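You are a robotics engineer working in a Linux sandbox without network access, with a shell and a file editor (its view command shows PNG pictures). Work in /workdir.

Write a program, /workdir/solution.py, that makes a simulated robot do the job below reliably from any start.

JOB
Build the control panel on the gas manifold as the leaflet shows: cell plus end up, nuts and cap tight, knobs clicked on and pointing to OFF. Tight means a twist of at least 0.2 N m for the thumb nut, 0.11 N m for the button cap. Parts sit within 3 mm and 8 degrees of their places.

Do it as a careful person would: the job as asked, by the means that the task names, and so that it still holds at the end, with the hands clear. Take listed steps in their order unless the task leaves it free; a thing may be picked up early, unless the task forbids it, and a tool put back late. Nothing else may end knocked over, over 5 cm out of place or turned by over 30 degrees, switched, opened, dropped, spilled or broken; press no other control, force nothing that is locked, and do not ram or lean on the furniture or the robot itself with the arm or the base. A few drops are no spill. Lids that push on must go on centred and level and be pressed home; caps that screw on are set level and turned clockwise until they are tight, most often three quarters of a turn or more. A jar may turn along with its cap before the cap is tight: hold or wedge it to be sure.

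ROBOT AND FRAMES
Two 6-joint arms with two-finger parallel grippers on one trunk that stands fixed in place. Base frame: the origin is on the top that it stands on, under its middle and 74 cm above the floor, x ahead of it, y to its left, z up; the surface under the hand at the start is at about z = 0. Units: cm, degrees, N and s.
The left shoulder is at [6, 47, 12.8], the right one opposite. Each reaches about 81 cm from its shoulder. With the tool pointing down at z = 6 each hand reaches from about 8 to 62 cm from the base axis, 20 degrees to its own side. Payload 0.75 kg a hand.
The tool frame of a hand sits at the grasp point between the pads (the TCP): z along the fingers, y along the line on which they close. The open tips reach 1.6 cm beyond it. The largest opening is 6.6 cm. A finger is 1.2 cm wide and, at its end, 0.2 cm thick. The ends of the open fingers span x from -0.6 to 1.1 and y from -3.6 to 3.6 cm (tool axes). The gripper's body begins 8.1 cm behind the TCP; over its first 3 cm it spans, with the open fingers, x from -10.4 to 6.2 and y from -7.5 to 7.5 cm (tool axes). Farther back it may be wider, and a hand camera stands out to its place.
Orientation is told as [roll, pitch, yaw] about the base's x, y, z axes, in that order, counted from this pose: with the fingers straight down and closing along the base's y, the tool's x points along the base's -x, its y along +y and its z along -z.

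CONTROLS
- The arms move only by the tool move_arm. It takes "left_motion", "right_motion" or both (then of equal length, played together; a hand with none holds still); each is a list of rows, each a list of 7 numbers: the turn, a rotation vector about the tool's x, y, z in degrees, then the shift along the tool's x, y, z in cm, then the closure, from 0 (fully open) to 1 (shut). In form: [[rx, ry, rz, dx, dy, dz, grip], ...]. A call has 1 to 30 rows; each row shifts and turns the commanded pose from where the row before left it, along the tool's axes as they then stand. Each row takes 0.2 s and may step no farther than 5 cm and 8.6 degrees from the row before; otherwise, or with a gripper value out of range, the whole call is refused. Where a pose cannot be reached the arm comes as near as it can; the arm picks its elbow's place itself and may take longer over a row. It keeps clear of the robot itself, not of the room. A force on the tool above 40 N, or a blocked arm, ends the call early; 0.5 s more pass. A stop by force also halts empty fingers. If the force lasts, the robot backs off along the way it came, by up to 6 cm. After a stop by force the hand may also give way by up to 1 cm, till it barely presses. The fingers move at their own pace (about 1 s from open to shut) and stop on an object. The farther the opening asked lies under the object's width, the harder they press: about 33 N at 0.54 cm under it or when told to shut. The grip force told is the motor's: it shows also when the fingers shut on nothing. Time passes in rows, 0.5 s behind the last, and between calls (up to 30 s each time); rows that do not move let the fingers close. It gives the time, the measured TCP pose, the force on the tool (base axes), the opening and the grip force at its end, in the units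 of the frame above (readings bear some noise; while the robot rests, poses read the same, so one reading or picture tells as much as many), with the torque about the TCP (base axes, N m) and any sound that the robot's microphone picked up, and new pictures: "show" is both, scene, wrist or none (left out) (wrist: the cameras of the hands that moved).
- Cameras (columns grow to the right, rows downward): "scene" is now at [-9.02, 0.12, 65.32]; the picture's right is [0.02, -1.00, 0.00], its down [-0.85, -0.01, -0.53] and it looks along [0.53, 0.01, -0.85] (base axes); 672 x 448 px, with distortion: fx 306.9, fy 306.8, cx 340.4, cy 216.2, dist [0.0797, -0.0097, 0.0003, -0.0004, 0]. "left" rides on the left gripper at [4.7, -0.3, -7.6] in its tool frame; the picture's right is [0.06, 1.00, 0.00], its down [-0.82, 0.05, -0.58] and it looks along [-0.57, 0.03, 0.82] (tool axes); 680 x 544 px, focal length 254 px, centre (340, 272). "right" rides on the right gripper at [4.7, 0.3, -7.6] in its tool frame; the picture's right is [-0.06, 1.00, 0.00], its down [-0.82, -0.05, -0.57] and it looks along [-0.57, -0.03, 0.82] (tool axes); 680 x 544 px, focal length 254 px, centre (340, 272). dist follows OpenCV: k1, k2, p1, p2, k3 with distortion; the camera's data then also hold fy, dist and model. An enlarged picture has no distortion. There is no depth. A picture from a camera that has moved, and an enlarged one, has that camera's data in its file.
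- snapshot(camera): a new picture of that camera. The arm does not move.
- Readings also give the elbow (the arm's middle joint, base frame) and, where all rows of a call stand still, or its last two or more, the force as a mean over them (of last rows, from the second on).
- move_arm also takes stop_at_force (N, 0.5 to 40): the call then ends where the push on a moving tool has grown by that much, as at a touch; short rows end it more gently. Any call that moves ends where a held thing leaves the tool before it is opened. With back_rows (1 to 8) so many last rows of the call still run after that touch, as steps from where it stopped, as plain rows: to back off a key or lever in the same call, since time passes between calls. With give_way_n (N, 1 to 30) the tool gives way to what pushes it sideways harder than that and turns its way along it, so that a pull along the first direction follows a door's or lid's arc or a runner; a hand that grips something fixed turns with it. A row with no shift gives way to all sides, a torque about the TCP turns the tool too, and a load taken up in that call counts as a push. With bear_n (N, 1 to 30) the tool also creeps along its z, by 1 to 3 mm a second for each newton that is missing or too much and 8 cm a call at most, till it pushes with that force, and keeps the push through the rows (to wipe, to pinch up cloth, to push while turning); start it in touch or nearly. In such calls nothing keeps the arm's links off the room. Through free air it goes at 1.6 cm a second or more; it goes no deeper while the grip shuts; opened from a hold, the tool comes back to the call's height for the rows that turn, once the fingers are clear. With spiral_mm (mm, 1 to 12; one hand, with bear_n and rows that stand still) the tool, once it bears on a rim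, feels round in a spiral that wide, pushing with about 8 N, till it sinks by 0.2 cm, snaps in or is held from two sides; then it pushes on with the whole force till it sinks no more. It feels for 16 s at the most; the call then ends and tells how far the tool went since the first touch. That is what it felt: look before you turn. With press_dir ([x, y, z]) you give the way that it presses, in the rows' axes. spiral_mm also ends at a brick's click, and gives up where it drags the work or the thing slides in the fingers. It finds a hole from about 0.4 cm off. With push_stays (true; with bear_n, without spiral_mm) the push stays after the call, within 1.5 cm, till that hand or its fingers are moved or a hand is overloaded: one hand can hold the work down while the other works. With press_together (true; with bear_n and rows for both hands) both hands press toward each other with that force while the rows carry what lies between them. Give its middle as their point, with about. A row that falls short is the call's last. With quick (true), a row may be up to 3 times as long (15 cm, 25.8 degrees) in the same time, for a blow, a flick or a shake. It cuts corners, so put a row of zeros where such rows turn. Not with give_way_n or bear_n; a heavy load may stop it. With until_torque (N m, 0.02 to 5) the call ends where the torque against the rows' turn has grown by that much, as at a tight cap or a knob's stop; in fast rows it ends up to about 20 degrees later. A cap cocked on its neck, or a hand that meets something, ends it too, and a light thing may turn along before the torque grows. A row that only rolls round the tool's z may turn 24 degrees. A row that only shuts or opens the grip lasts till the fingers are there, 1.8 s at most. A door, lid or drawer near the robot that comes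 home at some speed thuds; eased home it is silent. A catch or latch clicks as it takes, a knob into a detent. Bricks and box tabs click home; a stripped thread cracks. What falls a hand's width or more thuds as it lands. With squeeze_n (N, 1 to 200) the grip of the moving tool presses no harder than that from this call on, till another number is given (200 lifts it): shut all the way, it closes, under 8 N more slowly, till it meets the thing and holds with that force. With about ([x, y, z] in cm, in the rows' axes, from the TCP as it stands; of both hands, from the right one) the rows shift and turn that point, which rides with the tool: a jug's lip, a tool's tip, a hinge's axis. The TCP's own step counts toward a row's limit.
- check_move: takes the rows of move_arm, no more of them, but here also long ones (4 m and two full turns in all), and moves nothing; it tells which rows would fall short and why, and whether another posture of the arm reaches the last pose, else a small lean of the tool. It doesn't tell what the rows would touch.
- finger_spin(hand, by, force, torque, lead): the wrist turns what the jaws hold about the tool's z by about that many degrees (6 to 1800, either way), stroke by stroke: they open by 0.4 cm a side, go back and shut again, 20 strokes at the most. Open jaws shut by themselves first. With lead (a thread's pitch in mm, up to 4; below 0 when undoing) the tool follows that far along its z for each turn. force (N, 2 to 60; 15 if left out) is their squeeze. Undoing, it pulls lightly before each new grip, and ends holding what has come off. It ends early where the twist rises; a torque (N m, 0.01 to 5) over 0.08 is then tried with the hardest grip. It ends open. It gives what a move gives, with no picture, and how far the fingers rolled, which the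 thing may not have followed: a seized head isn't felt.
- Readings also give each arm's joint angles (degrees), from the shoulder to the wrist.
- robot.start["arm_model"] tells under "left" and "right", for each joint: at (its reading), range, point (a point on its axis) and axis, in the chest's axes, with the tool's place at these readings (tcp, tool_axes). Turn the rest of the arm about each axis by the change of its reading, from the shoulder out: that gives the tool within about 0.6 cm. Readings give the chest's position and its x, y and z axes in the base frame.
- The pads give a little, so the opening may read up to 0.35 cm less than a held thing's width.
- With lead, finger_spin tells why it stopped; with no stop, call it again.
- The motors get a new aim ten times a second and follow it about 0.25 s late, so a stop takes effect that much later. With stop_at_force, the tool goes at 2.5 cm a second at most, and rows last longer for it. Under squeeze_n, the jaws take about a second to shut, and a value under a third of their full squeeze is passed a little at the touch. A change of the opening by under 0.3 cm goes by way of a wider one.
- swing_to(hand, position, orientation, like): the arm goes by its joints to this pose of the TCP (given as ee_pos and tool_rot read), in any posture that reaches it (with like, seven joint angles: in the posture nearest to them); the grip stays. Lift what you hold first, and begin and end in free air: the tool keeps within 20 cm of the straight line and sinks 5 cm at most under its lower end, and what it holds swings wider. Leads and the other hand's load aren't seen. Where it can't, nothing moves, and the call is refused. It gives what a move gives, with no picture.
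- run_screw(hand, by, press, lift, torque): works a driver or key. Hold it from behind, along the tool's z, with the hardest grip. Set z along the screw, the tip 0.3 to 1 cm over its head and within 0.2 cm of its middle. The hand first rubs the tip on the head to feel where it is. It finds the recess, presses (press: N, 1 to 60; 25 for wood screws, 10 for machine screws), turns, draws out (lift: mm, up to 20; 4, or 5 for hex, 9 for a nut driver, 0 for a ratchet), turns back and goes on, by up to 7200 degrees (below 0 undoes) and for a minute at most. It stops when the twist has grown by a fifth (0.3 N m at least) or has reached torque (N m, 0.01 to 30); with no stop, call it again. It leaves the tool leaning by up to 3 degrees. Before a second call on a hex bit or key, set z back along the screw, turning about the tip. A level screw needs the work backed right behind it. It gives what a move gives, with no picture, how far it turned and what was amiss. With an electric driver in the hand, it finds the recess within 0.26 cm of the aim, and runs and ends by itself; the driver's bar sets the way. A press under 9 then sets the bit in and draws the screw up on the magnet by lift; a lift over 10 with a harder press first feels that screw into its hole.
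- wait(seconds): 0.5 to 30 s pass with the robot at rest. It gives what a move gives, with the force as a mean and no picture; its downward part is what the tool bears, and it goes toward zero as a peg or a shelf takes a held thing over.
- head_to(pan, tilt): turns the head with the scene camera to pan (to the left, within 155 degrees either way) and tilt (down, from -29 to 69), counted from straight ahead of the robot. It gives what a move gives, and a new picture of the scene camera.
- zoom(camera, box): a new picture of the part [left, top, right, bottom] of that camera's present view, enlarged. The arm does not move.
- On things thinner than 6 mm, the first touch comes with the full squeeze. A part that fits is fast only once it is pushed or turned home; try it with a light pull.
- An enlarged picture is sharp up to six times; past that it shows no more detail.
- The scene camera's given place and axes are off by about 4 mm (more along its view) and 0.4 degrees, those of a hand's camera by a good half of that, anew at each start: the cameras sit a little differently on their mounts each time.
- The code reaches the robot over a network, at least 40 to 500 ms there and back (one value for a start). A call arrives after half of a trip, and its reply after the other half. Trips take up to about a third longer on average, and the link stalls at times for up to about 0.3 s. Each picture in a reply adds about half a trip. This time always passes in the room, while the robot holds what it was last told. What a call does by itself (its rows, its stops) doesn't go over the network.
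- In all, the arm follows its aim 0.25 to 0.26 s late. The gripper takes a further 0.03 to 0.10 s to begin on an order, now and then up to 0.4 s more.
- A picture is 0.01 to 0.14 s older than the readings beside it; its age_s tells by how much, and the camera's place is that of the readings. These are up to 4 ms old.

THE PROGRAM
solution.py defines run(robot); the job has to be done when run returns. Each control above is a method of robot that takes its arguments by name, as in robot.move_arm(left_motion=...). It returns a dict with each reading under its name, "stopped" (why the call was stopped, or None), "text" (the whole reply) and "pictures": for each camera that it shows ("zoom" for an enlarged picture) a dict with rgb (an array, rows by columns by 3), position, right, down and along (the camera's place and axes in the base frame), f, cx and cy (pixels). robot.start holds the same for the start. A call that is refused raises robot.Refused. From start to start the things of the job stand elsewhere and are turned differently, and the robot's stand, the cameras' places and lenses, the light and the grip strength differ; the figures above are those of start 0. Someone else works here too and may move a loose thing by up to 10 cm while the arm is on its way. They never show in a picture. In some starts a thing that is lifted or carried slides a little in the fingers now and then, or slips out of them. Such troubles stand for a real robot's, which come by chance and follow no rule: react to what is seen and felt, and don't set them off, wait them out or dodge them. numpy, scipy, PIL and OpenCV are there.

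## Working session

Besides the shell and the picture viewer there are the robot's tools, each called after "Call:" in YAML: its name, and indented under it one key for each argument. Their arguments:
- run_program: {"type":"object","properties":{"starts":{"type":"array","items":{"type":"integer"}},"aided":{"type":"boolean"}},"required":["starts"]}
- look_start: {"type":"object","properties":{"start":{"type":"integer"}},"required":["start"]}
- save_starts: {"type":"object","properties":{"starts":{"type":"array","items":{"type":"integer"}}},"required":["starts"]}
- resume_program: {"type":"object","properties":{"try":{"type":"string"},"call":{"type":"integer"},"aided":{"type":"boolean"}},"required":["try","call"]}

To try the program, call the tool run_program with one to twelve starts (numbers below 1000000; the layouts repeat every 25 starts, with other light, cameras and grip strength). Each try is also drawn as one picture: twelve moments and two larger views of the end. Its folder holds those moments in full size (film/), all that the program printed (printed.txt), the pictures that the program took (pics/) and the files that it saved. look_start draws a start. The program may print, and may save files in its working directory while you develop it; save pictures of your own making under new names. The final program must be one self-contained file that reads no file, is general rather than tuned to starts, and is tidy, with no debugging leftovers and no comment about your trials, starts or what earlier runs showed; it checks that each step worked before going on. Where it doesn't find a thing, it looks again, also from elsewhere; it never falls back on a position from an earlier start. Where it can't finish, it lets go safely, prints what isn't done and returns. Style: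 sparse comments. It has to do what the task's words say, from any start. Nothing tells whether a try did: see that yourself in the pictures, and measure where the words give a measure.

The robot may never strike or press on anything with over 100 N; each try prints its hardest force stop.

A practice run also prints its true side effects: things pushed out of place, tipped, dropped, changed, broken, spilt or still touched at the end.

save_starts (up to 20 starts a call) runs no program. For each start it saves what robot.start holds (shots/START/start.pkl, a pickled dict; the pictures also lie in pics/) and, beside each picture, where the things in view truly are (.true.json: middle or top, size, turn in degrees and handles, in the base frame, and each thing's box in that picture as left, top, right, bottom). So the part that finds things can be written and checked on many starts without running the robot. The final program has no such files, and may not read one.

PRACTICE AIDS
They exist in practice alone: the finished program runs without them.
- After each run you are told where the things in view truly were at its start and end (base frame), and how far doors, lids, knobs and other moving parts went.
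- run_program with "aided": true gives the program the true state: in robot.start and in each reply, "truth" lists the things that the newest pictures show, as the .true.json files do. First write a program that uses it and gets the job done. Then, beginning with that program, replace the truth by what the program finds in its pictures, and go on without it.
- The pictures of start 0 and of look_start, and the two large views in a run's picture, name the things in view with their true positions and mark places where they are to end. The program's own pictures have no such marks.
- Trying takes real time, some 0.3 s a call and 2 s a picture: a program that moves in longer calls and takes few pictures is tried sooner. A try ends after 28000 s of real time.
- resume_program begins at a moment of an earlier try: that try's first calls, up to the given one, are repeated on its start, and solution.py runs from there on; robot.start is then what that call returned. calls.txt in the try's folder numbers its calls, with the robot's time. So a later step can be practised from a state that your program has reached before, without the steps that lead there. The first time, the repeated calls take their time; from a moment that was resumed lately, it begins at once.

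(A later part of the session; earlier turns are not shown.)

```bash
cd /workdir/dev && cat p95_job.py
```

```text
# ---------------------------------------------------------------- the job

TRIES_PER_PART = 9
KNOB_ON_STEM = 0.9


class Job(Bench):
    def __init__(self, robot):
        super().__init__(robot)
        self.tries, self.picks, self.handled, self.finished = 0, [], None, None

    def open_places(self, step):
        return [T for T in step.places
                if not any(thing.kind is step.kind and norm(thing.T[:3, 3] - T[:3, 3]) < 1 for thing in self.fitted)]

    def sites(self, step):
        """The step's open places, turned in all the ways that the part may sit."""
        return np.array([T @ flat_pose(0, 0, 0, yaw) for T in self.open_places(step)
                         for yaw in range(0, 1 if step.kind.turns else 360, 30)])

    def goals(self, step):
        return shifted(self.manifold, max(0, step.floor) * Z) @ self.sites(step)

    def site_under(self, step, T, height):
        """The open place that a part at T sits on, at most so high over it, or None."""
        for site in self.open_places(step):
            local = inv(self.manifold @ site) @ T
            tilt = norm(turn_of(local)) if step.kind in (VALVE, FASCIA) else angle_between(local[:3, 2], Z)
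            if norm(local[:2, 3]) < 0.3 and local[2, 3] < height and tilt < 8:
                return site
        return None

    def in_the_way(self, thing):
        """Whether the part lies on the manifold, or the finished panel would leave no good way to take it."""
        if thing.kind is FASCIA or thing.score >= 9 or not self.over_manifold(thing.middle, 8):
            return False
        return self.over_manifold(thing.middle, 0) or grasp_costs(self.finished, thing.T, grasps_for(thing, False), 0.5).min() > 4

    def next_leg(self, step):
        """The part to move next and the way: first any that is in the way, last any that hems in the one needed."""
        urgent = sorted(filter(self.in_the_way, self.loose), key=lambda thing: (thing.floor < 0.6, thing.kind is not step.kind))
        needed = sorted((thing for thing in self.loose if thing.kind is step.kind), key=lambda thing: -thing.score)
        hemming = [thing for thing in self.loose if any(0 < norm(thing.middle - other.middle) < 7 for other in needed)]
        for thing in urgent + needed + hemming:
            own = next(other for other in STEPS if other.kind is thing.kind)
            direct = own is step and (thing.upright or thing.kind is not KNOB)
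            if self.open_places(own) and (direct or thing.kind is not FASCIA):
                leg = plan(self.terrain(thing), thing, self.goals(own), own.lean_cost, self.picks, direct)
                if leg:
                    return thing, leg
        if not needed:
            raise Trouble(f'no {step.kind.name} is in sight')
        doubtful = min(needed, key=lambda thing: thing.studied)
        self.phantoms += [doubtful] * doubtful.studied
        self.give_up_on(doubtful, f'the {step.kind.name} cannot be taken as it seems to lie')

    def sight_site(self, arm, site, kind, T):
        """A view of a place on the manifold, with a part at T in or over it, and the fit of that place."""
        guess = self.manifold @ site
        view = self.hand_view(arm, apply(guess, Z), max(12, 3 * kind.radius), panel=False)
        cover, view.cover = view.cover, view.cover + [(kind.shape, T)]
        shape, scale = Shape((self.assembly(), inv(site))), view.scale_at(guess[:3, 3])
        start = search(view, shape, grid(guess, [0.35, 0.35, 0, 0, 0, 0], [0.05] * 6), 3, 0.15)[0]
        fit = refine([view], shape, start, [0.2, 0.2, 0.1, 0.3, 0.3, 0.4], max(3, 0.12 * scale), 0.12, guess)
        self.note('site', view, [(shape, fit.T)], round(fit.share, 2), gap(fit.T, guess))
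        view.cover = cover + [(shape, fit.T)]
        return view, fit

    def sight_mouth(self, arm, place):
        """Fits the cell's place anew from the tube's mouth, right under the held cell."""
        view = arm.shoot(apply(place, MOUTH_HEIGHT * Z), 6.5)
        view.add_cover([(CELL.shape, arm.tool @ arm.load.T)])
        fit = refine([view], MOUTH, place, [0.2, 0.2, 0.001, 0.01, 0.01, 0.01], 10, 0.05)
        self.note('mouth', view, [(MOUTH, fit.T), (CELL.shape, arm.tool @ arm.load.T)], round(fit.share, 2), gap(fit.T, place))
        return fit

    def line_up(self, arm, step, site):
        """Brings the held part close over its place, and gives the place as seen."""
        load = arm.load
        tool = self.manifold @ site @ inv(load.T)
        aside = -8 * self.manifold[:3, 0] if load.kind is FASCIA else -(load.kind.radius + 0.8) * unit(tool[:3, 0] * (1, 1, 0))
        clear = self.assembly().cloud(0.6)[:, 2].max() + 2.2 - site[2, 3]
        for way in (aside, 1.7 * aside):
            self.travel(arm, arm.raised(shifted(tool, way), clear), speed=14)
            arm.set_aim()
            self.look_in_hand(arm)
            if np.isinf(self.costs_for_load(arm, [shifted(self.manifold @ site, max(0, step.floor) * Z)], 0)[0]):
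                raise Trouble(f'the {load.kind.name} has turned in the hand')
            _, seen = self.sight_site(arm, site, load.kind, arm.tool @ load.T)
            if seen.share >= 0.4:
                break
        else:
            raise Trouble('the manifold does not look as it should')
        goal = arm.raised(seen.T @ inv(load.T), clear)
        arm.move(goal, speed=5)
        arm.trim(goal, load.T[:3, 3], side=0.3, height=1.2, tilt=3, spin=0.6 if load.kind is FASCIA else 3)
        arm.move(shifted(seen.T @ inv(load.T), step.hover * Z), speed=4, stop_at_force=16)
        if load.kind is CELL:
            seen = self.sight_mouth(arm, seen.T)
        else:
            self.look_in_hand(arm)
        goal = shifted(seen.T @ inv(load.T), step.hover * Z)
        self.note('hover', None, None, arm.miss(goal, load.T[:3, 3]), arm.force)
        arm.trim(goal, load.T[:3, 3], side=0.1, height=0.45, spin=0.2 if load.kind is FASCIA else 1.0)
        return seen.T

    def height_over(self, arm, seen):
        """The held part's height over its place; infinite if it is off to the side or askew."""
        self.look_in_hand(arm, needed=False)
        miss = gap(arm.tool @ arm.load.T, seen)
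        return miss[2] if norm(miss[:2]) < 0.5 and norm(miss[3:5]) < 12 else np.inf

    def press_home(self, arm, step, seen):
        """Lowers the held part into its place, and tells whether it went in."""
        arm.heard.clear()
        self.lower(arm, seen, step.entry, step.floor, step.push)
        height = self.height_over(arm, seen)
        if step.kind is KNOB:
            if not arm.clicked and KNOB_ON_STEM < height < step.entry + 0.15:
                arm.relax()
                arm.feel_for_hole(step.push, 3)
                height = self.height_over(arm, seen)
                self.note('felt', None, None, gap(arm.tool @ arm.load.T, seen), arm.heard, arm.force)
            if not arm.clicked and height < KNOB_ON_STEM:
                self.lower(arm, seen, np.inf, step.floor, 19)
                height = self.height_over(arm, seen)
        elif step.kind is not CELL and step.home < height < np.inf:
            arm.feel_for_hole(step.push, 3)
            self.lower(arm, seen, np.inf, step.floor, step.push)
            height = self.height_over(arm, seen)
        self.note('inserted', None, None, step.kind.name, gap(arm.tool @ arm.load.T, seen), arm.heard)
        arm.relax()
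        self.note('relaxed', None, None, round(height, 2), gap(arm.tool @ arm.load.T, seen), arm.force)
        return arm.clicked or not arm.popped and max(height, gap(arm.tool @ arm.load.T, seen)[2] - 0.5) < step.home

    def insert(self, arm, step):
        """Puts the held part into the open place that suits the hand best; gives that place, and the same as seen."""
        goals = self.goals(step)
        costs = self.costs_for_load(arm, goals, min(step.lean_cost, 20))
        for thing in self.loose:
            costs[norm(goals[:, :2, 3] - thing.middle[:2], axis=1) < 3] = np.inf
        if step.thread:
            costs += arm.joints_for(goals @ inv(arm.load.T))[:, 5] / 150
        if not np.isfinite(costs.min()):
            raise Trouble(f'the {step.kind.name} cannot be put in as it is held')
        site = self.sites(step)[costs.argmin()]
        for _ in range(3):
            seen = self.line_up(arm, step, site)
            if step.thread and angle_between(arm.load.T[:3, 2], -Z) > 6:
                raise Trouble(f'the {step.kind.name} has slid in the hand')
            if self.press_home(arm, step, seen):
                return site, seen
            arm.move(arm.raised(arm.tool, step.hover + 0.3 - gap(arm.tool @ arm.load.T, seen)[2]), speed=3)
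        raise Trouble(f'the {step.kind.name} does not go in')

    def tighten(self, arm, step, seen):
        """Screws the held part down stroke by stroke, and tightens it with the hardest grip."""
        (torque, strokes), borne = step.thread, np.inf
        load, arm.load = arm.load, None
        for stroke in range(3 * strokes):
            resists = (arm.roll(150 - arm.aim[5], 15, until_torque=0.12 if stroke else 0.25)
                       or arm.twist > 0.16 or stroke >= strokes)
            self.note('stroke', None, None, stroke, round(arm.q[5]), round(arm.twist, 2), bool(resists), apply(arm.tool, Z) - seen[:3, 3], arm.width)
            arm.set_width(arm.grasp.width + 0.9)
            arm.roll((-60 if resists else -150) - arm.aim[5], 23)
            upright = swing(arm.tool[:3, 2], -seen[:3, 2]) @ arm.tool[:3, :3]
            arm.trim(pose(apply(seen, (arm.grasp.T[2, 3] + 0.2) * Z), upright), Z, side=0.1, tilt=1.5, spin=10)
            arm.set_width(0, 200 if resists else 15)
            if not arm.holds(arm.grasp):
                break
            if resists and (borne := self.wrench(arm, torque)) > torque + 0.13:
                return
        if borne < 0.12 and arm.holds(arm.grasp):
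            arm.load = load
            raise Trouble(f'the {step.kind.name} has missed its thread')
        raise Trouble(f'the {step.kind.name} does not get tight')

    def wrench(self, arm, torque):
        """Turns on in small steps, and gives the twist that was borne; the wrist's friction shows in it."""
        borne, last = 0.0, 0.0
        for angle in range(0, 75, 3):
            arm.roll(3, 4)
            borne, last = max(borne, min(last, arm.twist)), arm.twist
            if borne > torque + 0.22 or angle > 20 and borne < 0.12:
                break
        self.note('wrench', None, None, angle + 3, round(borne, 2), arm.heard)
        return borne

    def seen_in_place(self, arm, kind, site):
        view, seen = self.sight_site(arm, site, kind, self.manifold @ site)
        fits = [settle(view, kind, shifted(seen.T, h * Z), [0.1, 0.1, 0.4, 1, 1, 5 * kind.turns], 0.25) for h in (0, 0.4)]
        fit = max(fits, key=lambda f: f.share)
        miss = gap(fit.T, seen.T)
        self.note('fitted', view, [(kind.shape, fit.T)], kind.name, round(fit.share, 2), miss)
        down = miss[2] < (0.7 if arm.clicked or kind in (NUT, CAP) else 0.4)
        square = norm(miss[3:]) < 7 and not (kind is KNOB and abs(miss[5]) > 3.3 + 0.7 * self.tries)
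        return fit.share > 0.55 and norm(miss[:2]) < 0.3 and down and square

    def check_fitted(self, arm, step, site):
        """Makes sure that the part sits in its place: from where the hand is, or else from other sides."""
        self.last_spot = apply(self.manifold @ site, step.kind.middle)
        if arm.popped:
            raise Trouble(f'the {step.kind.name} has come unclicked')
        arms = itertools.chain([arm], self.look_round(self.last_spot, max(17, 1.2 * step.kind.radius), 2))
        if not any(self.seen_in_place(arm, step.kind, site) for arm in arms):
            raise Trouble(f'the {step.kind.name} is not in its place')
        self.fitted.append(Thing(step.kind, site))

    def advance(self, step):
        """Takes a part one leg on its way."""
        self.last_spot = None
        for thing in self.loose if step.kind is not KNOB and not step.thread else ():
            site = self.site_under(step, thing.T, 0.3) if thing.kind is step.kind else None
            if site is not None:
                self.loose.remove(thing)
                return self.fitted.append(Thing(step.kind, site))
        thing, leg = self.next_leg(step)
        arm = self.use(self.arms[leg.hand])
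        self.note('PLAN', None, None, thing.kind.name, arm.side, thing.middle, round(thing.T[2, 2], 1), '->', None if leg.stop is None else (leg.stop[:3, 3], round(leg.stop[2, 2], 1)), 'width', leg.grasp.width, 'lean %.0f' % angle_between((thing.T @ leg.grasp.T)[:3, 2], -Z))
        thing.score += 1
        self.handled = thing.kind
        self.picks.append((leg.hand, thing.T @ leg.grasp.T))
        if not self.grip(arm, thing, leg.grasp):
            return self.picks.pop()
        site = self.site_under(step, thing.T, step.entry - 0.3) if thing.kind is step.kind else None
        if site is not None:
            seen = pose((*thing.T[:2, 3], site[2, 3]), swing(thing.T[:3, 2], Z) @ thing.T[:3, :3])
            if step.kind is KNOB:
                seen[:3, :3] = self.manifold[:3, :3]
                arm.trim(seen @ inv(arm.load.T), arm.load.T[:3, 3], side=0.3, height=9, tilt=9)
        if site is None or not self.press_home(arm, step, seen):
            arm.move(arm.raised(arm.tool, 2.0), speed=6)
            self.look_in_hand(arm, needed=leg.stop is None)
            if leg.stop is not None:
                return self.set_down(arm, leg.stop)
            site, seen = self.insert(arm, step)
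        if step.thread:
            self.tighten(arm, step, seen)
        self.let_go(arm)
        self.check_fitted(arm, step, site)

    def get_ready(self):
        """Frees the hands and takes stock."""
        self.withdraw()
        if self.finished is None:
            self.set_up()
            parts = [(step.kind.shape, self.manifold @ T) for step in STEPS for T in step.places]
            self.finished = Terrain(parts, self.ground)
        if (self.handled and self.lacking(self.handled) > 0
                and self.last_spot is not None and self.over_manifold(self.last_spot, 2)):
            self.locate(self.handled, self.last_spot)
        self.survey()
        for kind in COUNTS:
            if self.lacking(kind) > 0 and self.vain_hunts.count(kind) < 3:
                self.hunt(kind)

    def withdraw(self):
        for arm in sorted(self.arms, key=lambda arm: abs(arm.tool[1, 3] - SHOULDER_Y[arm.side]), reverse=True):
            if arm.load or arm.tool[2, 3] < 20:
                self.last_spot = self.terrain().hit(apply(arm.tool, (0, 0, -8)), -Z) if self.last_spot is None else self.last_spot
                self.free_hand(arm)
            self.park(arm)

    def build(self, ready=False):
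        for step in STEPS:
            self.tries = 0
            while left := len(self.open_places(step)):
                if self.tries >= TRIES_PER_PART + 2 * (step is STEPS[0]):
                    return
                try:
                    if not ready:
                        self.get_ready()
                    ready = True
                    self.advance(step)
                except self.setbacks as trouble:
                    print(f'Setback: {trouble}.')
                    self.note('TROUBLE', None, None, trouble, traceback.format_exc()[-700:] if isinstance(trouble, ValueError) else '')
                    ready = False
                self.tries += 1
                if len(self.open_places(step)) < left:
                    self.tries, self.picks = 0, []

    def finish(self):
        for _ in range(3):
            try:
                self.withdraw()
                break
            except self.setbacks as trouble:
                print(f'Setback while withdrawing: {trouble}.')
        left = [f'{len(self.open_places(step))} x {step.kind.name}' for step in STEPS if self.open_places(step)]
        print('Not fitted: ' + ', '.join(left) + '.' if left else 'The panel is built.')


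def run(robot):
    job = Job(robot)
    job.build()
    job.finish()
```

```bash
cd /workdir/dev && cat p90_bench.py
```

```text
# ---------------------------------------------------------------- the bench

FURNITURE = ((LEAFLET, (15.5, 2), (5, 8, 9)), (CARTON, (24, -44), (6, 8, 12)),
             (BOARD, (-8.3, -30.7), (5, 5, 6)), (BLOCK, (10, -27.5), (5, 5, 6)))
CALIBRATION_LOOKS = ((12, 0, 10), (14, -50, 0), (10, 45, 20), (6, 90, 25), (12, 90, 0), (14, 135, 0), (12, 180, 10))
COUNTS = {VALVE: 4, FASCIA: 1, NUT: 2, RING: 4, KNOB: 4, CELL: 1, CAP: 1}
IN_HAND = [0.25, 0.05, 0.2, 1.5, 5, 4]


class Bench:
    """What stands where, and the ways to look at it, take it and put it down."""

    def __init__(self, robot):
        self.robot = robot
        self.setbacks = (Trouble, robot.Refused, ValueError)  # a fit may break down on a bad picture
        self.arms = [Arm(robot, 'left'), Arm(robot, 'right')]
        self.first = robot.start['pictures']['scene']
        self.mat = mat_colour(self.first)
        self.scene_error, self.manifold = np.eye(4), np.eye(4)
        self.furniture, self.loose, self.fitted = [], [], []
        self.misjudged, self.phantoms, self.vain_hunts = [], [], []
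        self.ground, self.taken_from, self.last_spot = Terrain([(STAND, np.eye(4))]), None, None

    def assembly(self):
        return Shape(MANIFOLD, *[(thing.kind.shape, thing.T) for thing in self.fitted])

    def terrain(self, without=None):
        items = [(thing.kind.shape, thing.T) for thing in self.loose if thing is not without]
        return Terrain(items + [(thing.kind.shape, self.manifold @ thing.T) for thing in self.fitted], self.ground)

    def over_manifold(self, point, margin):
        return bool((np.abs(apply(inv(self.manifold), point)[:2]) < np.array([3.3, 20.7]) + margin).all())

    def lacking(self, kind):
        return COUNTS[kind] - sum(thing.kind is kind for thing in self.loose + self.fitted)

    def travel(self, arm, goal, speed=18.0):
        """Goes up, across and down, as low as is safe."""
        if not arm.aim_known:
            arm.set_aim()
        terrain, start = self.terrain(), arm.tool
        points = finger_points(round(max(arm.width, OPEN * (1 - arm.closure)), 1))
        if arm.load:
            points = np.r_[points, apply(arm.load.T, arm.load.kind.shape.cloud(0.6))]
        lowest = min(apply(T, points)[:, 2].min() - T[2, 3] for T in (start, goal))
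        levels = max(start[2, 3], goal[2, 3], 6 - lowest) + np.array([0, 1, 2, 3.5, 5, 7, 10, -4, -8, -12, 14, 19])
        y = SHOULDER_Y[arm.side]
        vias = ([], [pose((24, y / 2, 0), goal[:3, :3])], [pose((28, y / 4, 0), T[:3, :3]) for T in (start, goal)])
        for (above, margin), level, via in itertools.product(((2.5, 0.8), (1.5, 0.8), (1, 0.2)), levels, vias):
            way = [arm.raised(T, max(0, level - T[2, 3])) for T in (start, *via, goal)]
            if not all(arm.reaches(T) for T in way[1:]):
                continue
            poses = np.array([forward(arm.side, q) for A, B in zip(way, way[1:]) for q in arm.straight(A, B, 0.8)])
            if terrain.room(poses, points, above).min() >= margin and terrain.room(poses, PALM.cloud(2.0), above).min() > margin:
                first, last = (arm.raised(T, np.clip(level - T[2, 3], 0, 4)) for T in (start, goal))
                bends = [[T] * int(norm(T[:2, 3] - U[:2, 3]) > 0.2) for T, U in ((first, way[0]), (last, way[-1]))]
                return arm.move(*bends[0], *way, *bends[1], goal, speed=speed)
        raise Trouble('there is no free way')

    def park(self, arm):
        goal = pose((27, SHOULDER_Y[arm.side], 24), tool_axes(0))
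        if norm(arm.tool[:3, 3] - goal[:3, 3]) > 3:
            self.travel(arm, goal)

    def use(self, arm):
        for other in self.arms:
            if other is not arm:
                self.park(other)
        return arm

    # ------------------------------------------------------------ looking

    def scene_view(self, around=None, size=0.0):
        """A picture from the head, enlarged to about `size` cm around a point if one is given."""
        if around is None:
            picture = self.robot.snapshot(camera='scene')['pictures']['scene']
        else:
            picture = enlarge(self.robot, 'scene', self.first, apply(inv(camera_of(self.first)), around), size)
        view = View(picture, self.scene_error @ camera_of(picture))
        view.mat = self.mat
        return view

    def scene_tiles(self):
        for arm in self.arms:
            self.park(arm)
        tiles = [self.scene_view((x, y, 0), size) for x, size in ((50, 48), (18, 40)) for y in (29, -29)]
        for view in tiles:
            view.add_cover([(STAND, np.eye(4)), (self.assembly(), self.manifold)] + self.furniture)
        return tiles

    def hand_view(self, arm, around=None, size=0.0, without=None, panel=True):
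        view = arm.shoot(around, size)
        view.add_cover([(thing.kind.shape, thing.T) for thing in self.loose if thing is not without]
                       + self.furniture + [(self.assembly(), self.manifold)] * panel)
        return view

    def overviews(self, point):
        yield self.scene_view()
        yield self.scene_view(point, 50)
        for arm, yaw in zip(self.arms, (-45, 45)):
            self.travel(self.use(arm), arm.looking_at(point, yaw, 15, 34))
            yield arm.shoot()

    def set_up(self):
        """Finds the manifold and the furniture, and calibrates both arms on the manifold."""
        for arm in self.arms:
            self.park(arm)
        whole, middle = self.scene_view(), flat_pose(36, 0)
        fits = (find_fixed(view, MANIFOLD, middle, (14, 14, 12)) for view in self.overviews(middle[:3, 3]))
        guess = next((fit.T for fit in fits if fit.share > 0.7), None)
        if guess is None:
            raise Trouble('the manifold is not to be seen')
        self.furniture = [(shape, find_fixed(whole, shape, guess @ flat_pose(*near), spans).T)
                          for shape, near, spans in FURNITURE]
        self.ground = Terrain([(STAND, np.eye(4)), (MANIFOLD, guess), (WALL, guess)] + self.furniture)
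        calibration = Calibration(self.arms, guess)
        for arm, s in zip(self.arms, (1, -1)):
            fingers_seen = False
            for y, yaw, lean in CALIBRATION_LOOKS:
                if not fingers_seen:
                    fingers_seen = calibration.see_fingers(arm, arm.shoot(apply(arm.tool, Z), 8))
                point = apply(calibration.manifold, (0, s * y, 3))
                goal = arm.looking_at(point, -s * yaw, lean, 22)
                if arm.reaches(goal, 3):
                    self.travel(self.use(arm), goal)
                    calibration.see_manifold(arm, arm.shoot(point, 30), MANIFOLD)
            self.note('calibrated', None, None, arm.side, fingers_seen, calibration.count(arm), arm.offsets)
            if calibration.count(arm) < 3:
                raise Trouble(f'the {arm.side} arm could not be calibrated')
        self.manifold = calibration.manifold
        self.scene_error = self.manifold @ inv(find_fixed(whole, MANIFOLD, self.manifold, (2, 2, 3)).T)
        self.furniture = [(shape, self.scene_error @ T) for shape, T in self.furniture]
        self.ground = Terrain([(STAND, np.eye(4)), (MANIFOLD, self.manifold), (WALL, self.manifold)] + self.furniture)

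    def survey(self):
        """Finds the loose parts from the head; those that it misses stay where they were last seen."""
        tiles, before = self.scene_tiles(), self.loose
        self.loose = [thing for thing in before if thing.studied]
        if self.lacking(FASCIA):
            self.admit([find_fascia(self.scene_view(), tiles)], 1.1)
        for view in tiles:
            view.add_cover([(thing.kind.shape, thing.T) for thing in self.loose])
        parts = find_parts(tiles, [kind for kind in COUNTS if kind is not FASCIA])
        self.admit([thing for thing in parts if self.ground.height[self.ground.cells(thing.middle)] < 0.5], 1.1)
        self.admit([Thing(thing.kind, thing.T, 1.0) for thing in before], 0)

    def admit(self, things, least):
        for thing in things:
            others = self.loose + [other for other in self.misjudged if other.kind is thing.kind]
            if (thing.score > least and self.lacking(thing.kind) > 0
                    and all(norm(thing.middle - other.middle) > 2 for other in others)):
                self.loose.append(thing)

    def look_round(self, point, distance, count):
        """Brings a hand in turn to poses that look at the point from well apart, and yields its arm."""
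        terrain, assembly = self.terrain(), self.assembly()
        near = apply(inv(self.manifold), grid(pose(point + Z), [1, 1, 1, 0, 0, 0], [1] * 6)[:, :3, 3])
        options = []
        for arm in self.arms:
            goals = np.array([arm.looking_at(point, yaw, lean, d) for yaw in range(0, 360, 20)
                              for lean in (0, 12, 24) for d in (distance, distance + 5)])
            eyes = (goals @ arm.mount)[:, :3, 3]
            free = (terrain.room(goals, finger_points(OPEN), 2) > 1) & (terrain.room(goals, PALM.cloud(2.0), 2.5) > 1)
            hidden = np.array([assembly.hides(near, eye).mean() for eye in apply(inv(self.manifold), eyes)])
            costs = np.where(free, strain(arm.side, goals) + 8 * hidden + 0.2 * norm(eyes - point, axis=1), np.inf)
            options.append((np.isfinite(costs).sum(), arm, goals, costs, unit(eyes - point)))
        _, arm, goals, costs, sights = max(options, key=lambda option: option[0])
        for _ in range(count):
            best = costs.argmin()
            if np.isfinite(costs[best]):
                arm.closure = 0.0
                self.travel(self.use(arm), goals[best])
                yield arm
                costs += 8 * np.exp(-(norm(sights - sights[best], axis=1) / 0.6) ** 2)

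    def locate(self, kind, point):
        """Studies a spot from several sides, and gives the part that lies there, if any."""
        size = 2 * kind.radius + 11
        views = [self.hand_view(arm, point, size) for arm in self.look_round(point, max(20, size / 1.7), 3)]
        if not views:
            return None
        places = [self.manifold @ T for step in STEPS if step.kind is kind for T in step.places]
        thing = find_anyhow(views, kind, point, [T for T in places if norm((T[:3, 3] - point)[:2]) < 4.5])
        for view in views:
            self.note('locate', view, [(kind.shape, thing.T)], kind.name, round(thing.score, 2), thing.middle, thing.T[2, :3], round(thing.floor, 2))
        known = [other.middle for other in self.loose + self.phantoms]
        known += [apply(self.manifold, other.middle) for other in self.fitted if other.kind is kind]
        if thing.score < 1.1 or any(max(norm(way[:2]), way[2]) < 0.9 for way in thing.middle - np.reshape(known, (-1, 3))):
            return None
        self.loose.append(thing)
        return thing

    def leads(self, kind):
        """Spots where a lost part may lie, the likeliest first."""
        terrain = self.terrain()

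        def spots(view):
            return [terrain.hit(view.eye, view.ray(uv)) for uv in patches(view, kind)] if kind is not FASCIA else []

        def spots_near(point):
            return [spot for arm in self.look_round(np.array(point), 27, 1) for spot in spots(self.hand_view(arm))]

        if self.last_spot is not None:
            yield from sorted(spots_near(self.last_spot), key=lambda spot: norm(spot - self.last_spot))[:2]
            yield self.last_spot
        for view in self.scene_tiles():
            view.add_cover([(thing.kind.shape, thing.T) for thing in self.loose])
            yield from spots(view)
        for side in (1, -1):
            for x, y in ((45, 10), (25, 10), (25, 32), (50, 30), (45, 52)):
                yield from spots_near((x, side * y, 0.0))
        yield from apply(self.manifold, [(0, y, 4) for y in np.linspace(-17, 17, 6)])

    def hunt(self, kind):
        tried = []
        for spot in self.leads(kind):
            if all(norm(spot[:2] - other[:2]) > 3 for other in tried):
                tried.append(spot)
                if self.locate(kind, spot) and self.lacking(kind) <= 0:
                    return
        self.misjudged, self.phantoms = [], []
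        self.vain_hunts.append(kind)

    def look_again(self, arm, thing, afresh=False):
        """Corrects a loose part's pose and tells whether it is there; afresh, it may rest in any way near its place."""
        kind, span = thing.kind, 1.5 if afresh else 0.4
        view = self.hand_view(arm, thing.middle, 2 * (kind.radius + span) + 2, thing)
        guesses = [thing.T]
        if afresh and kind is FASCIA:
            guesses += [thing.T @ flat_pose(0, y, 0, yaw) for y in range(-9, 10, 3) for yaw in (0, 180)]
        elif afresh and not thing.studied:
            guesses += resting_poses(kind, *thing.middle[:2])
        found = identify(view, kind, guesses, span, [1, 1, 0.3, 0.01, 0.01, 10])
        self.note('look', view, [(kind.shape, found.T)], kind.name, round(found.score, 2), gap(found.T, thing.T))
        if found.score + 0.2 * (not found.upright) < (1.2 if afresh and not thing.studied else 0.95):
            return False
        if not (kind.turns and (kind is not KNOB or found.upright)) and angle_between(thing.T[:3, 2], found.T[:3, 2]) < 30:
            found.T[:3, :3] = swing(thing.T[:3, 2], found.T[:3, 2]) @ thing.T[:3, :3]
        thing.T = found.T
        return True

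    def look_in_hand(self, arm, needed=True):
        """Corrects the held part's pose in the tool's frame."""
        load, kind = arm.load, arm.load.kind
        view = arm.shoot(apply(arm.tool, load.middle), 2 * kind.radius + 5)
        view.add_cover([(self.assembly(), self.manifold)])
        view = view.seen_from(view.tool)
        fit = settle(view, kind, load.T, IN_HAND, 0.35)
        if fit.share < 0.75:
            pads = pose(1.2 * Z)
            tilted = [pads @ pose(R=turn(a * Y)) @ inv(pads) @ load.T
                      for a in np.linspace(-1, 1, 19) * min(72, 120 / kind.radius)]
            starts = [search(view, kind.shape, grid(T, [1, 0, 1, 0, 0, 0], [0.1] * 6), 8, kind.radius / 12)[0] for T in tilted]
            fit = max([fit] + [settle(view, kind, T, IN_HAND, 0.25) for T in starts],
                      key=lambda f: f.share + agreement(view, kind, f.T) + 0.08 * (f is fit))
        self.note('hand', view, [(kind.shape, fit.T)], round(fit.share, 2), gap(fit.T, load.T), arm.width)
        if fit.share > 0.5:
            load.T = fit.T
        elif needed:
            raise Trouble(f'the {kind.name} does not sit well in the hand')

    # ------------------------------------------------------------ taking and putting down

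    def give_up_on(self, thing, reason):
        self.loose.remove(thing)
        self.misjudged.append(thing)
        self.last_spot = thing.middle
        raise Trouble(reason)

    def grip(self, arm, thing, grasp):
        """Takes hold of the part. Gives False if it lies otherwise than was planned for."""
        planned, name = thing.T @ grasp.T, thing.kind.name
        arm.closure = 1 - grasp.opening / OPEN
        self.travel(arm, arm.raised(planned, 6.5))
        arm.set_aim()
        if not self.look_again(arm, thing, afresh=True):
            self.give_up_on(thing, f'the {name} is not where it was')
        change = gap(thing.T @ grasp.T, planned)
        if norm(change[:3]) > 1.2 or norm(change[3:]) > 12:
            return False
        arm.move(arm.raised(thing.T @ grasp.T, 5), arm.raised(thing.T @ grasp.T, 2.2), speed=8, stop_at_force=16)
        if not self.look_again(arm, thing):
            self.give_up_on(thing, f'the {name} is not where it was')
        goal = thing.T @ grasp.T
        arm.move(goal, speed=4, stop_at_force=14)
        arm.trim(goal, 1.3 * Z)
        for _ in range(6):
            if arm.miss(goal, 1.3 * Z)[2] < -0.2 and arm.force[2] < 6:
                arm.creep(-0.15 * Z, arm.miss(goal, 1.3 * Z), 1.3 * Z)
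        arm.set_width(0)
        self.note('grip', None, None, inv(goal)[:3, :3] @ arm.miss(goal, 1.3 * Z)[:3], arm.width, arm.reply[arm.side + '_gripper_force'], arm.force)
        if grasp.makeshift and 0.4 < arm.width < grasp.opening - 0.4:
            squared = thing.kind is VALVE and abs(arm.width - 2.33) < 0.15  # its body has spun flat against the pads
            spin = flat_pose(0, 0, 0, squared * ((heading(grasp.T[:3, 1]) + 45) % 90 - 45))
            thing.T, grasp = thing.T @ spin, Grasp(inv(spin) @ grasp.T, arm.width + 0.12, grasp.makeshift)
        if not arm.holds(grasp):
            self.give_up_on(thing, f'the grip missed the {name}')
        held = inv(arm.tool) @ thing.T
        arm.load = Thing(thing.kind, shifted(held, -apply(held @ grasp.T, 1.2 * Z)[1] * Y))
        arm.grasp, self.taken_from = grasp, thing
        self.loose.remove(thing)
        return True

    def costs_for_load(self, arm, poses, lean_cost):
        """What it costs the hand to bring the held part to each of the poses."""
        grasp, terrain = arm.grasp, self.terrain()
        slid = gap(arm.load.T, inv(grasp.T))
        if norm(slid[:3]) > 0.6 or norm(slid[3:]) > 7:
            grasp = Grasp(inv(arm.load.T), grasp.width)
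        return np.array([grasp_costs(terrain, T, [grasp], lean_cost)[self.arms.index(arm), 0] for T in poses])

    def lower(self, arm, place, steer_to, floor, force):
        """Lowers the held part in steps till it bears, strays or is `floor` over the place, steering it down to `steer_to`."""
        first, pauses = gap(place, arm.tool @ arm.load.T), 0
        for _ in range(45):
            miss = gap(place, arm.tool @ arm.load.T)
            if -miss[2] < floor or arm.force[2] > force or norm((miss - first)[:2]) > 0.7:
                break
            steering = -miss[2] > steer_to and arm.force[2] < 3.3
            pause = steering and -miss[2] < steer_to + 0.45 and norm(miss[:2]) > 0.05 and pauses < 5
            pauses += pause
            arm.creep(-0.25 * Z * (not pause), 0.75 * miss * (1, 1, 0, 0, 0, 1) * steering, arm.load.T[:3, 3])
            self.note('   step', None, None, gap(arm.tool @ arm.load.T, place), arm.force, pause)
        self.note('lowered', None, None, -miss, arm.force, _, pauses)

    def let_go(self, arm):
        arm.relax()
        arm.set_width(arm.grasp.opening)
        arm.load = None
        arm.move(arm.raised(arm.tool, 4), speed=6)

    def set_down(self, arm, stop=None):
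        """Puts the held part on the table: at the stop, or else where that is easiest."""
        load, taken = arm.load, self.taken_from
        if stop is None or not np.isfinite(self.costs_for_load(arm, [stop], 0.5)[0]):
            stops = [taken.T] * int(taken.floor < 0.6 or load.kind is FASCIA)
            stops += table_poses(self.terrain(), taken, STOPS) if load.kind is not FASCIA else []
            costs = self.costs_for_load(arm, stops, 0.5) + [0.03 * norm(T[:2, 3] - arm.tool[:2, 3]) for T in stops]
            if np.isinf(costs.min()) and load.kind is not FASCIA:
                raise Trouble(f'the {load.kind.name} cannot be set level as it is held')
            stop = stops[costs.argmin()]
        self.travel(arm, arm.raised(stop @ inv(load.T), 1.5), speed=14)
        self.look_in_hand(arm, needed=False)
        goal = shifted(stop @ inv(load.T), 0.7 * Z)
        arm.move(goal, speed=4)
        arm.trim(goal, load.T[:3, 3], side=0.4, height=0.4, tilt=1.0, spin=3)
        self.lower(arm, stop, np.inf, -0.9, 4.5)
        thing = Thing(load.kind, pose((*(arm.tool @ load.T)[:2, 3], stop[2, 3]), stop[:3, :3]), 9)
        self.loose.append(thing)
        self.let_go(arm)
        if not self.look_again(arm, thing, afresh=True):
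            self.give_up_on(thing, f'the {load.kind.name} did not stay where it was put')

    def free_hand(self, arm):
        """Puts down what the hand still holds, and lifts it clear."""
        if arm.load and arm.holds(arm.grasp):
            try:
                arm.move(arm.raised(arm.tool, 2), speed=5)
                self.set_down(arm)
            except self.setbacks as trouble:
                print(f'Setback while putting down: {trouble}.')
                self.note('TROUBLE setting down', None, None, trouble)
                if arm.load:
                    self.touch_down(arm)
        arm.load = None
        arm.set_width(min(OPEN, arm.width + 1.2))
        arm.follow(arm.path([arm.raised(arm.tool, 4)], 5))

    def touch_down(self, arm):
        """Lowers the held part just as it is held: onto a free spot if it can, else onto whatever is under it."""
        points = np.r_[finger_points(round(arm.width, 1)), apply(arm.load.T, arm.load.kind.shape.cloud(0.3))]
        spot = self.terrain().free_spot(arm.tool[:2, 3], arm.load.kind.radius + 5)
        with contextlib.suppress(*self.setbacks):
            self.travel(arm, pose((*spot, 10), arm.tool[:3, :3]), speed=14)
        height = apply(arm.tool, points)[:, 2].min() - 0.1
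        arm.follow(arm.path([shifted(arm.tool, -height * Z)], 2.5), stop_at_force=10)
        self.last_spot = apply(arm.tool, Z)
```

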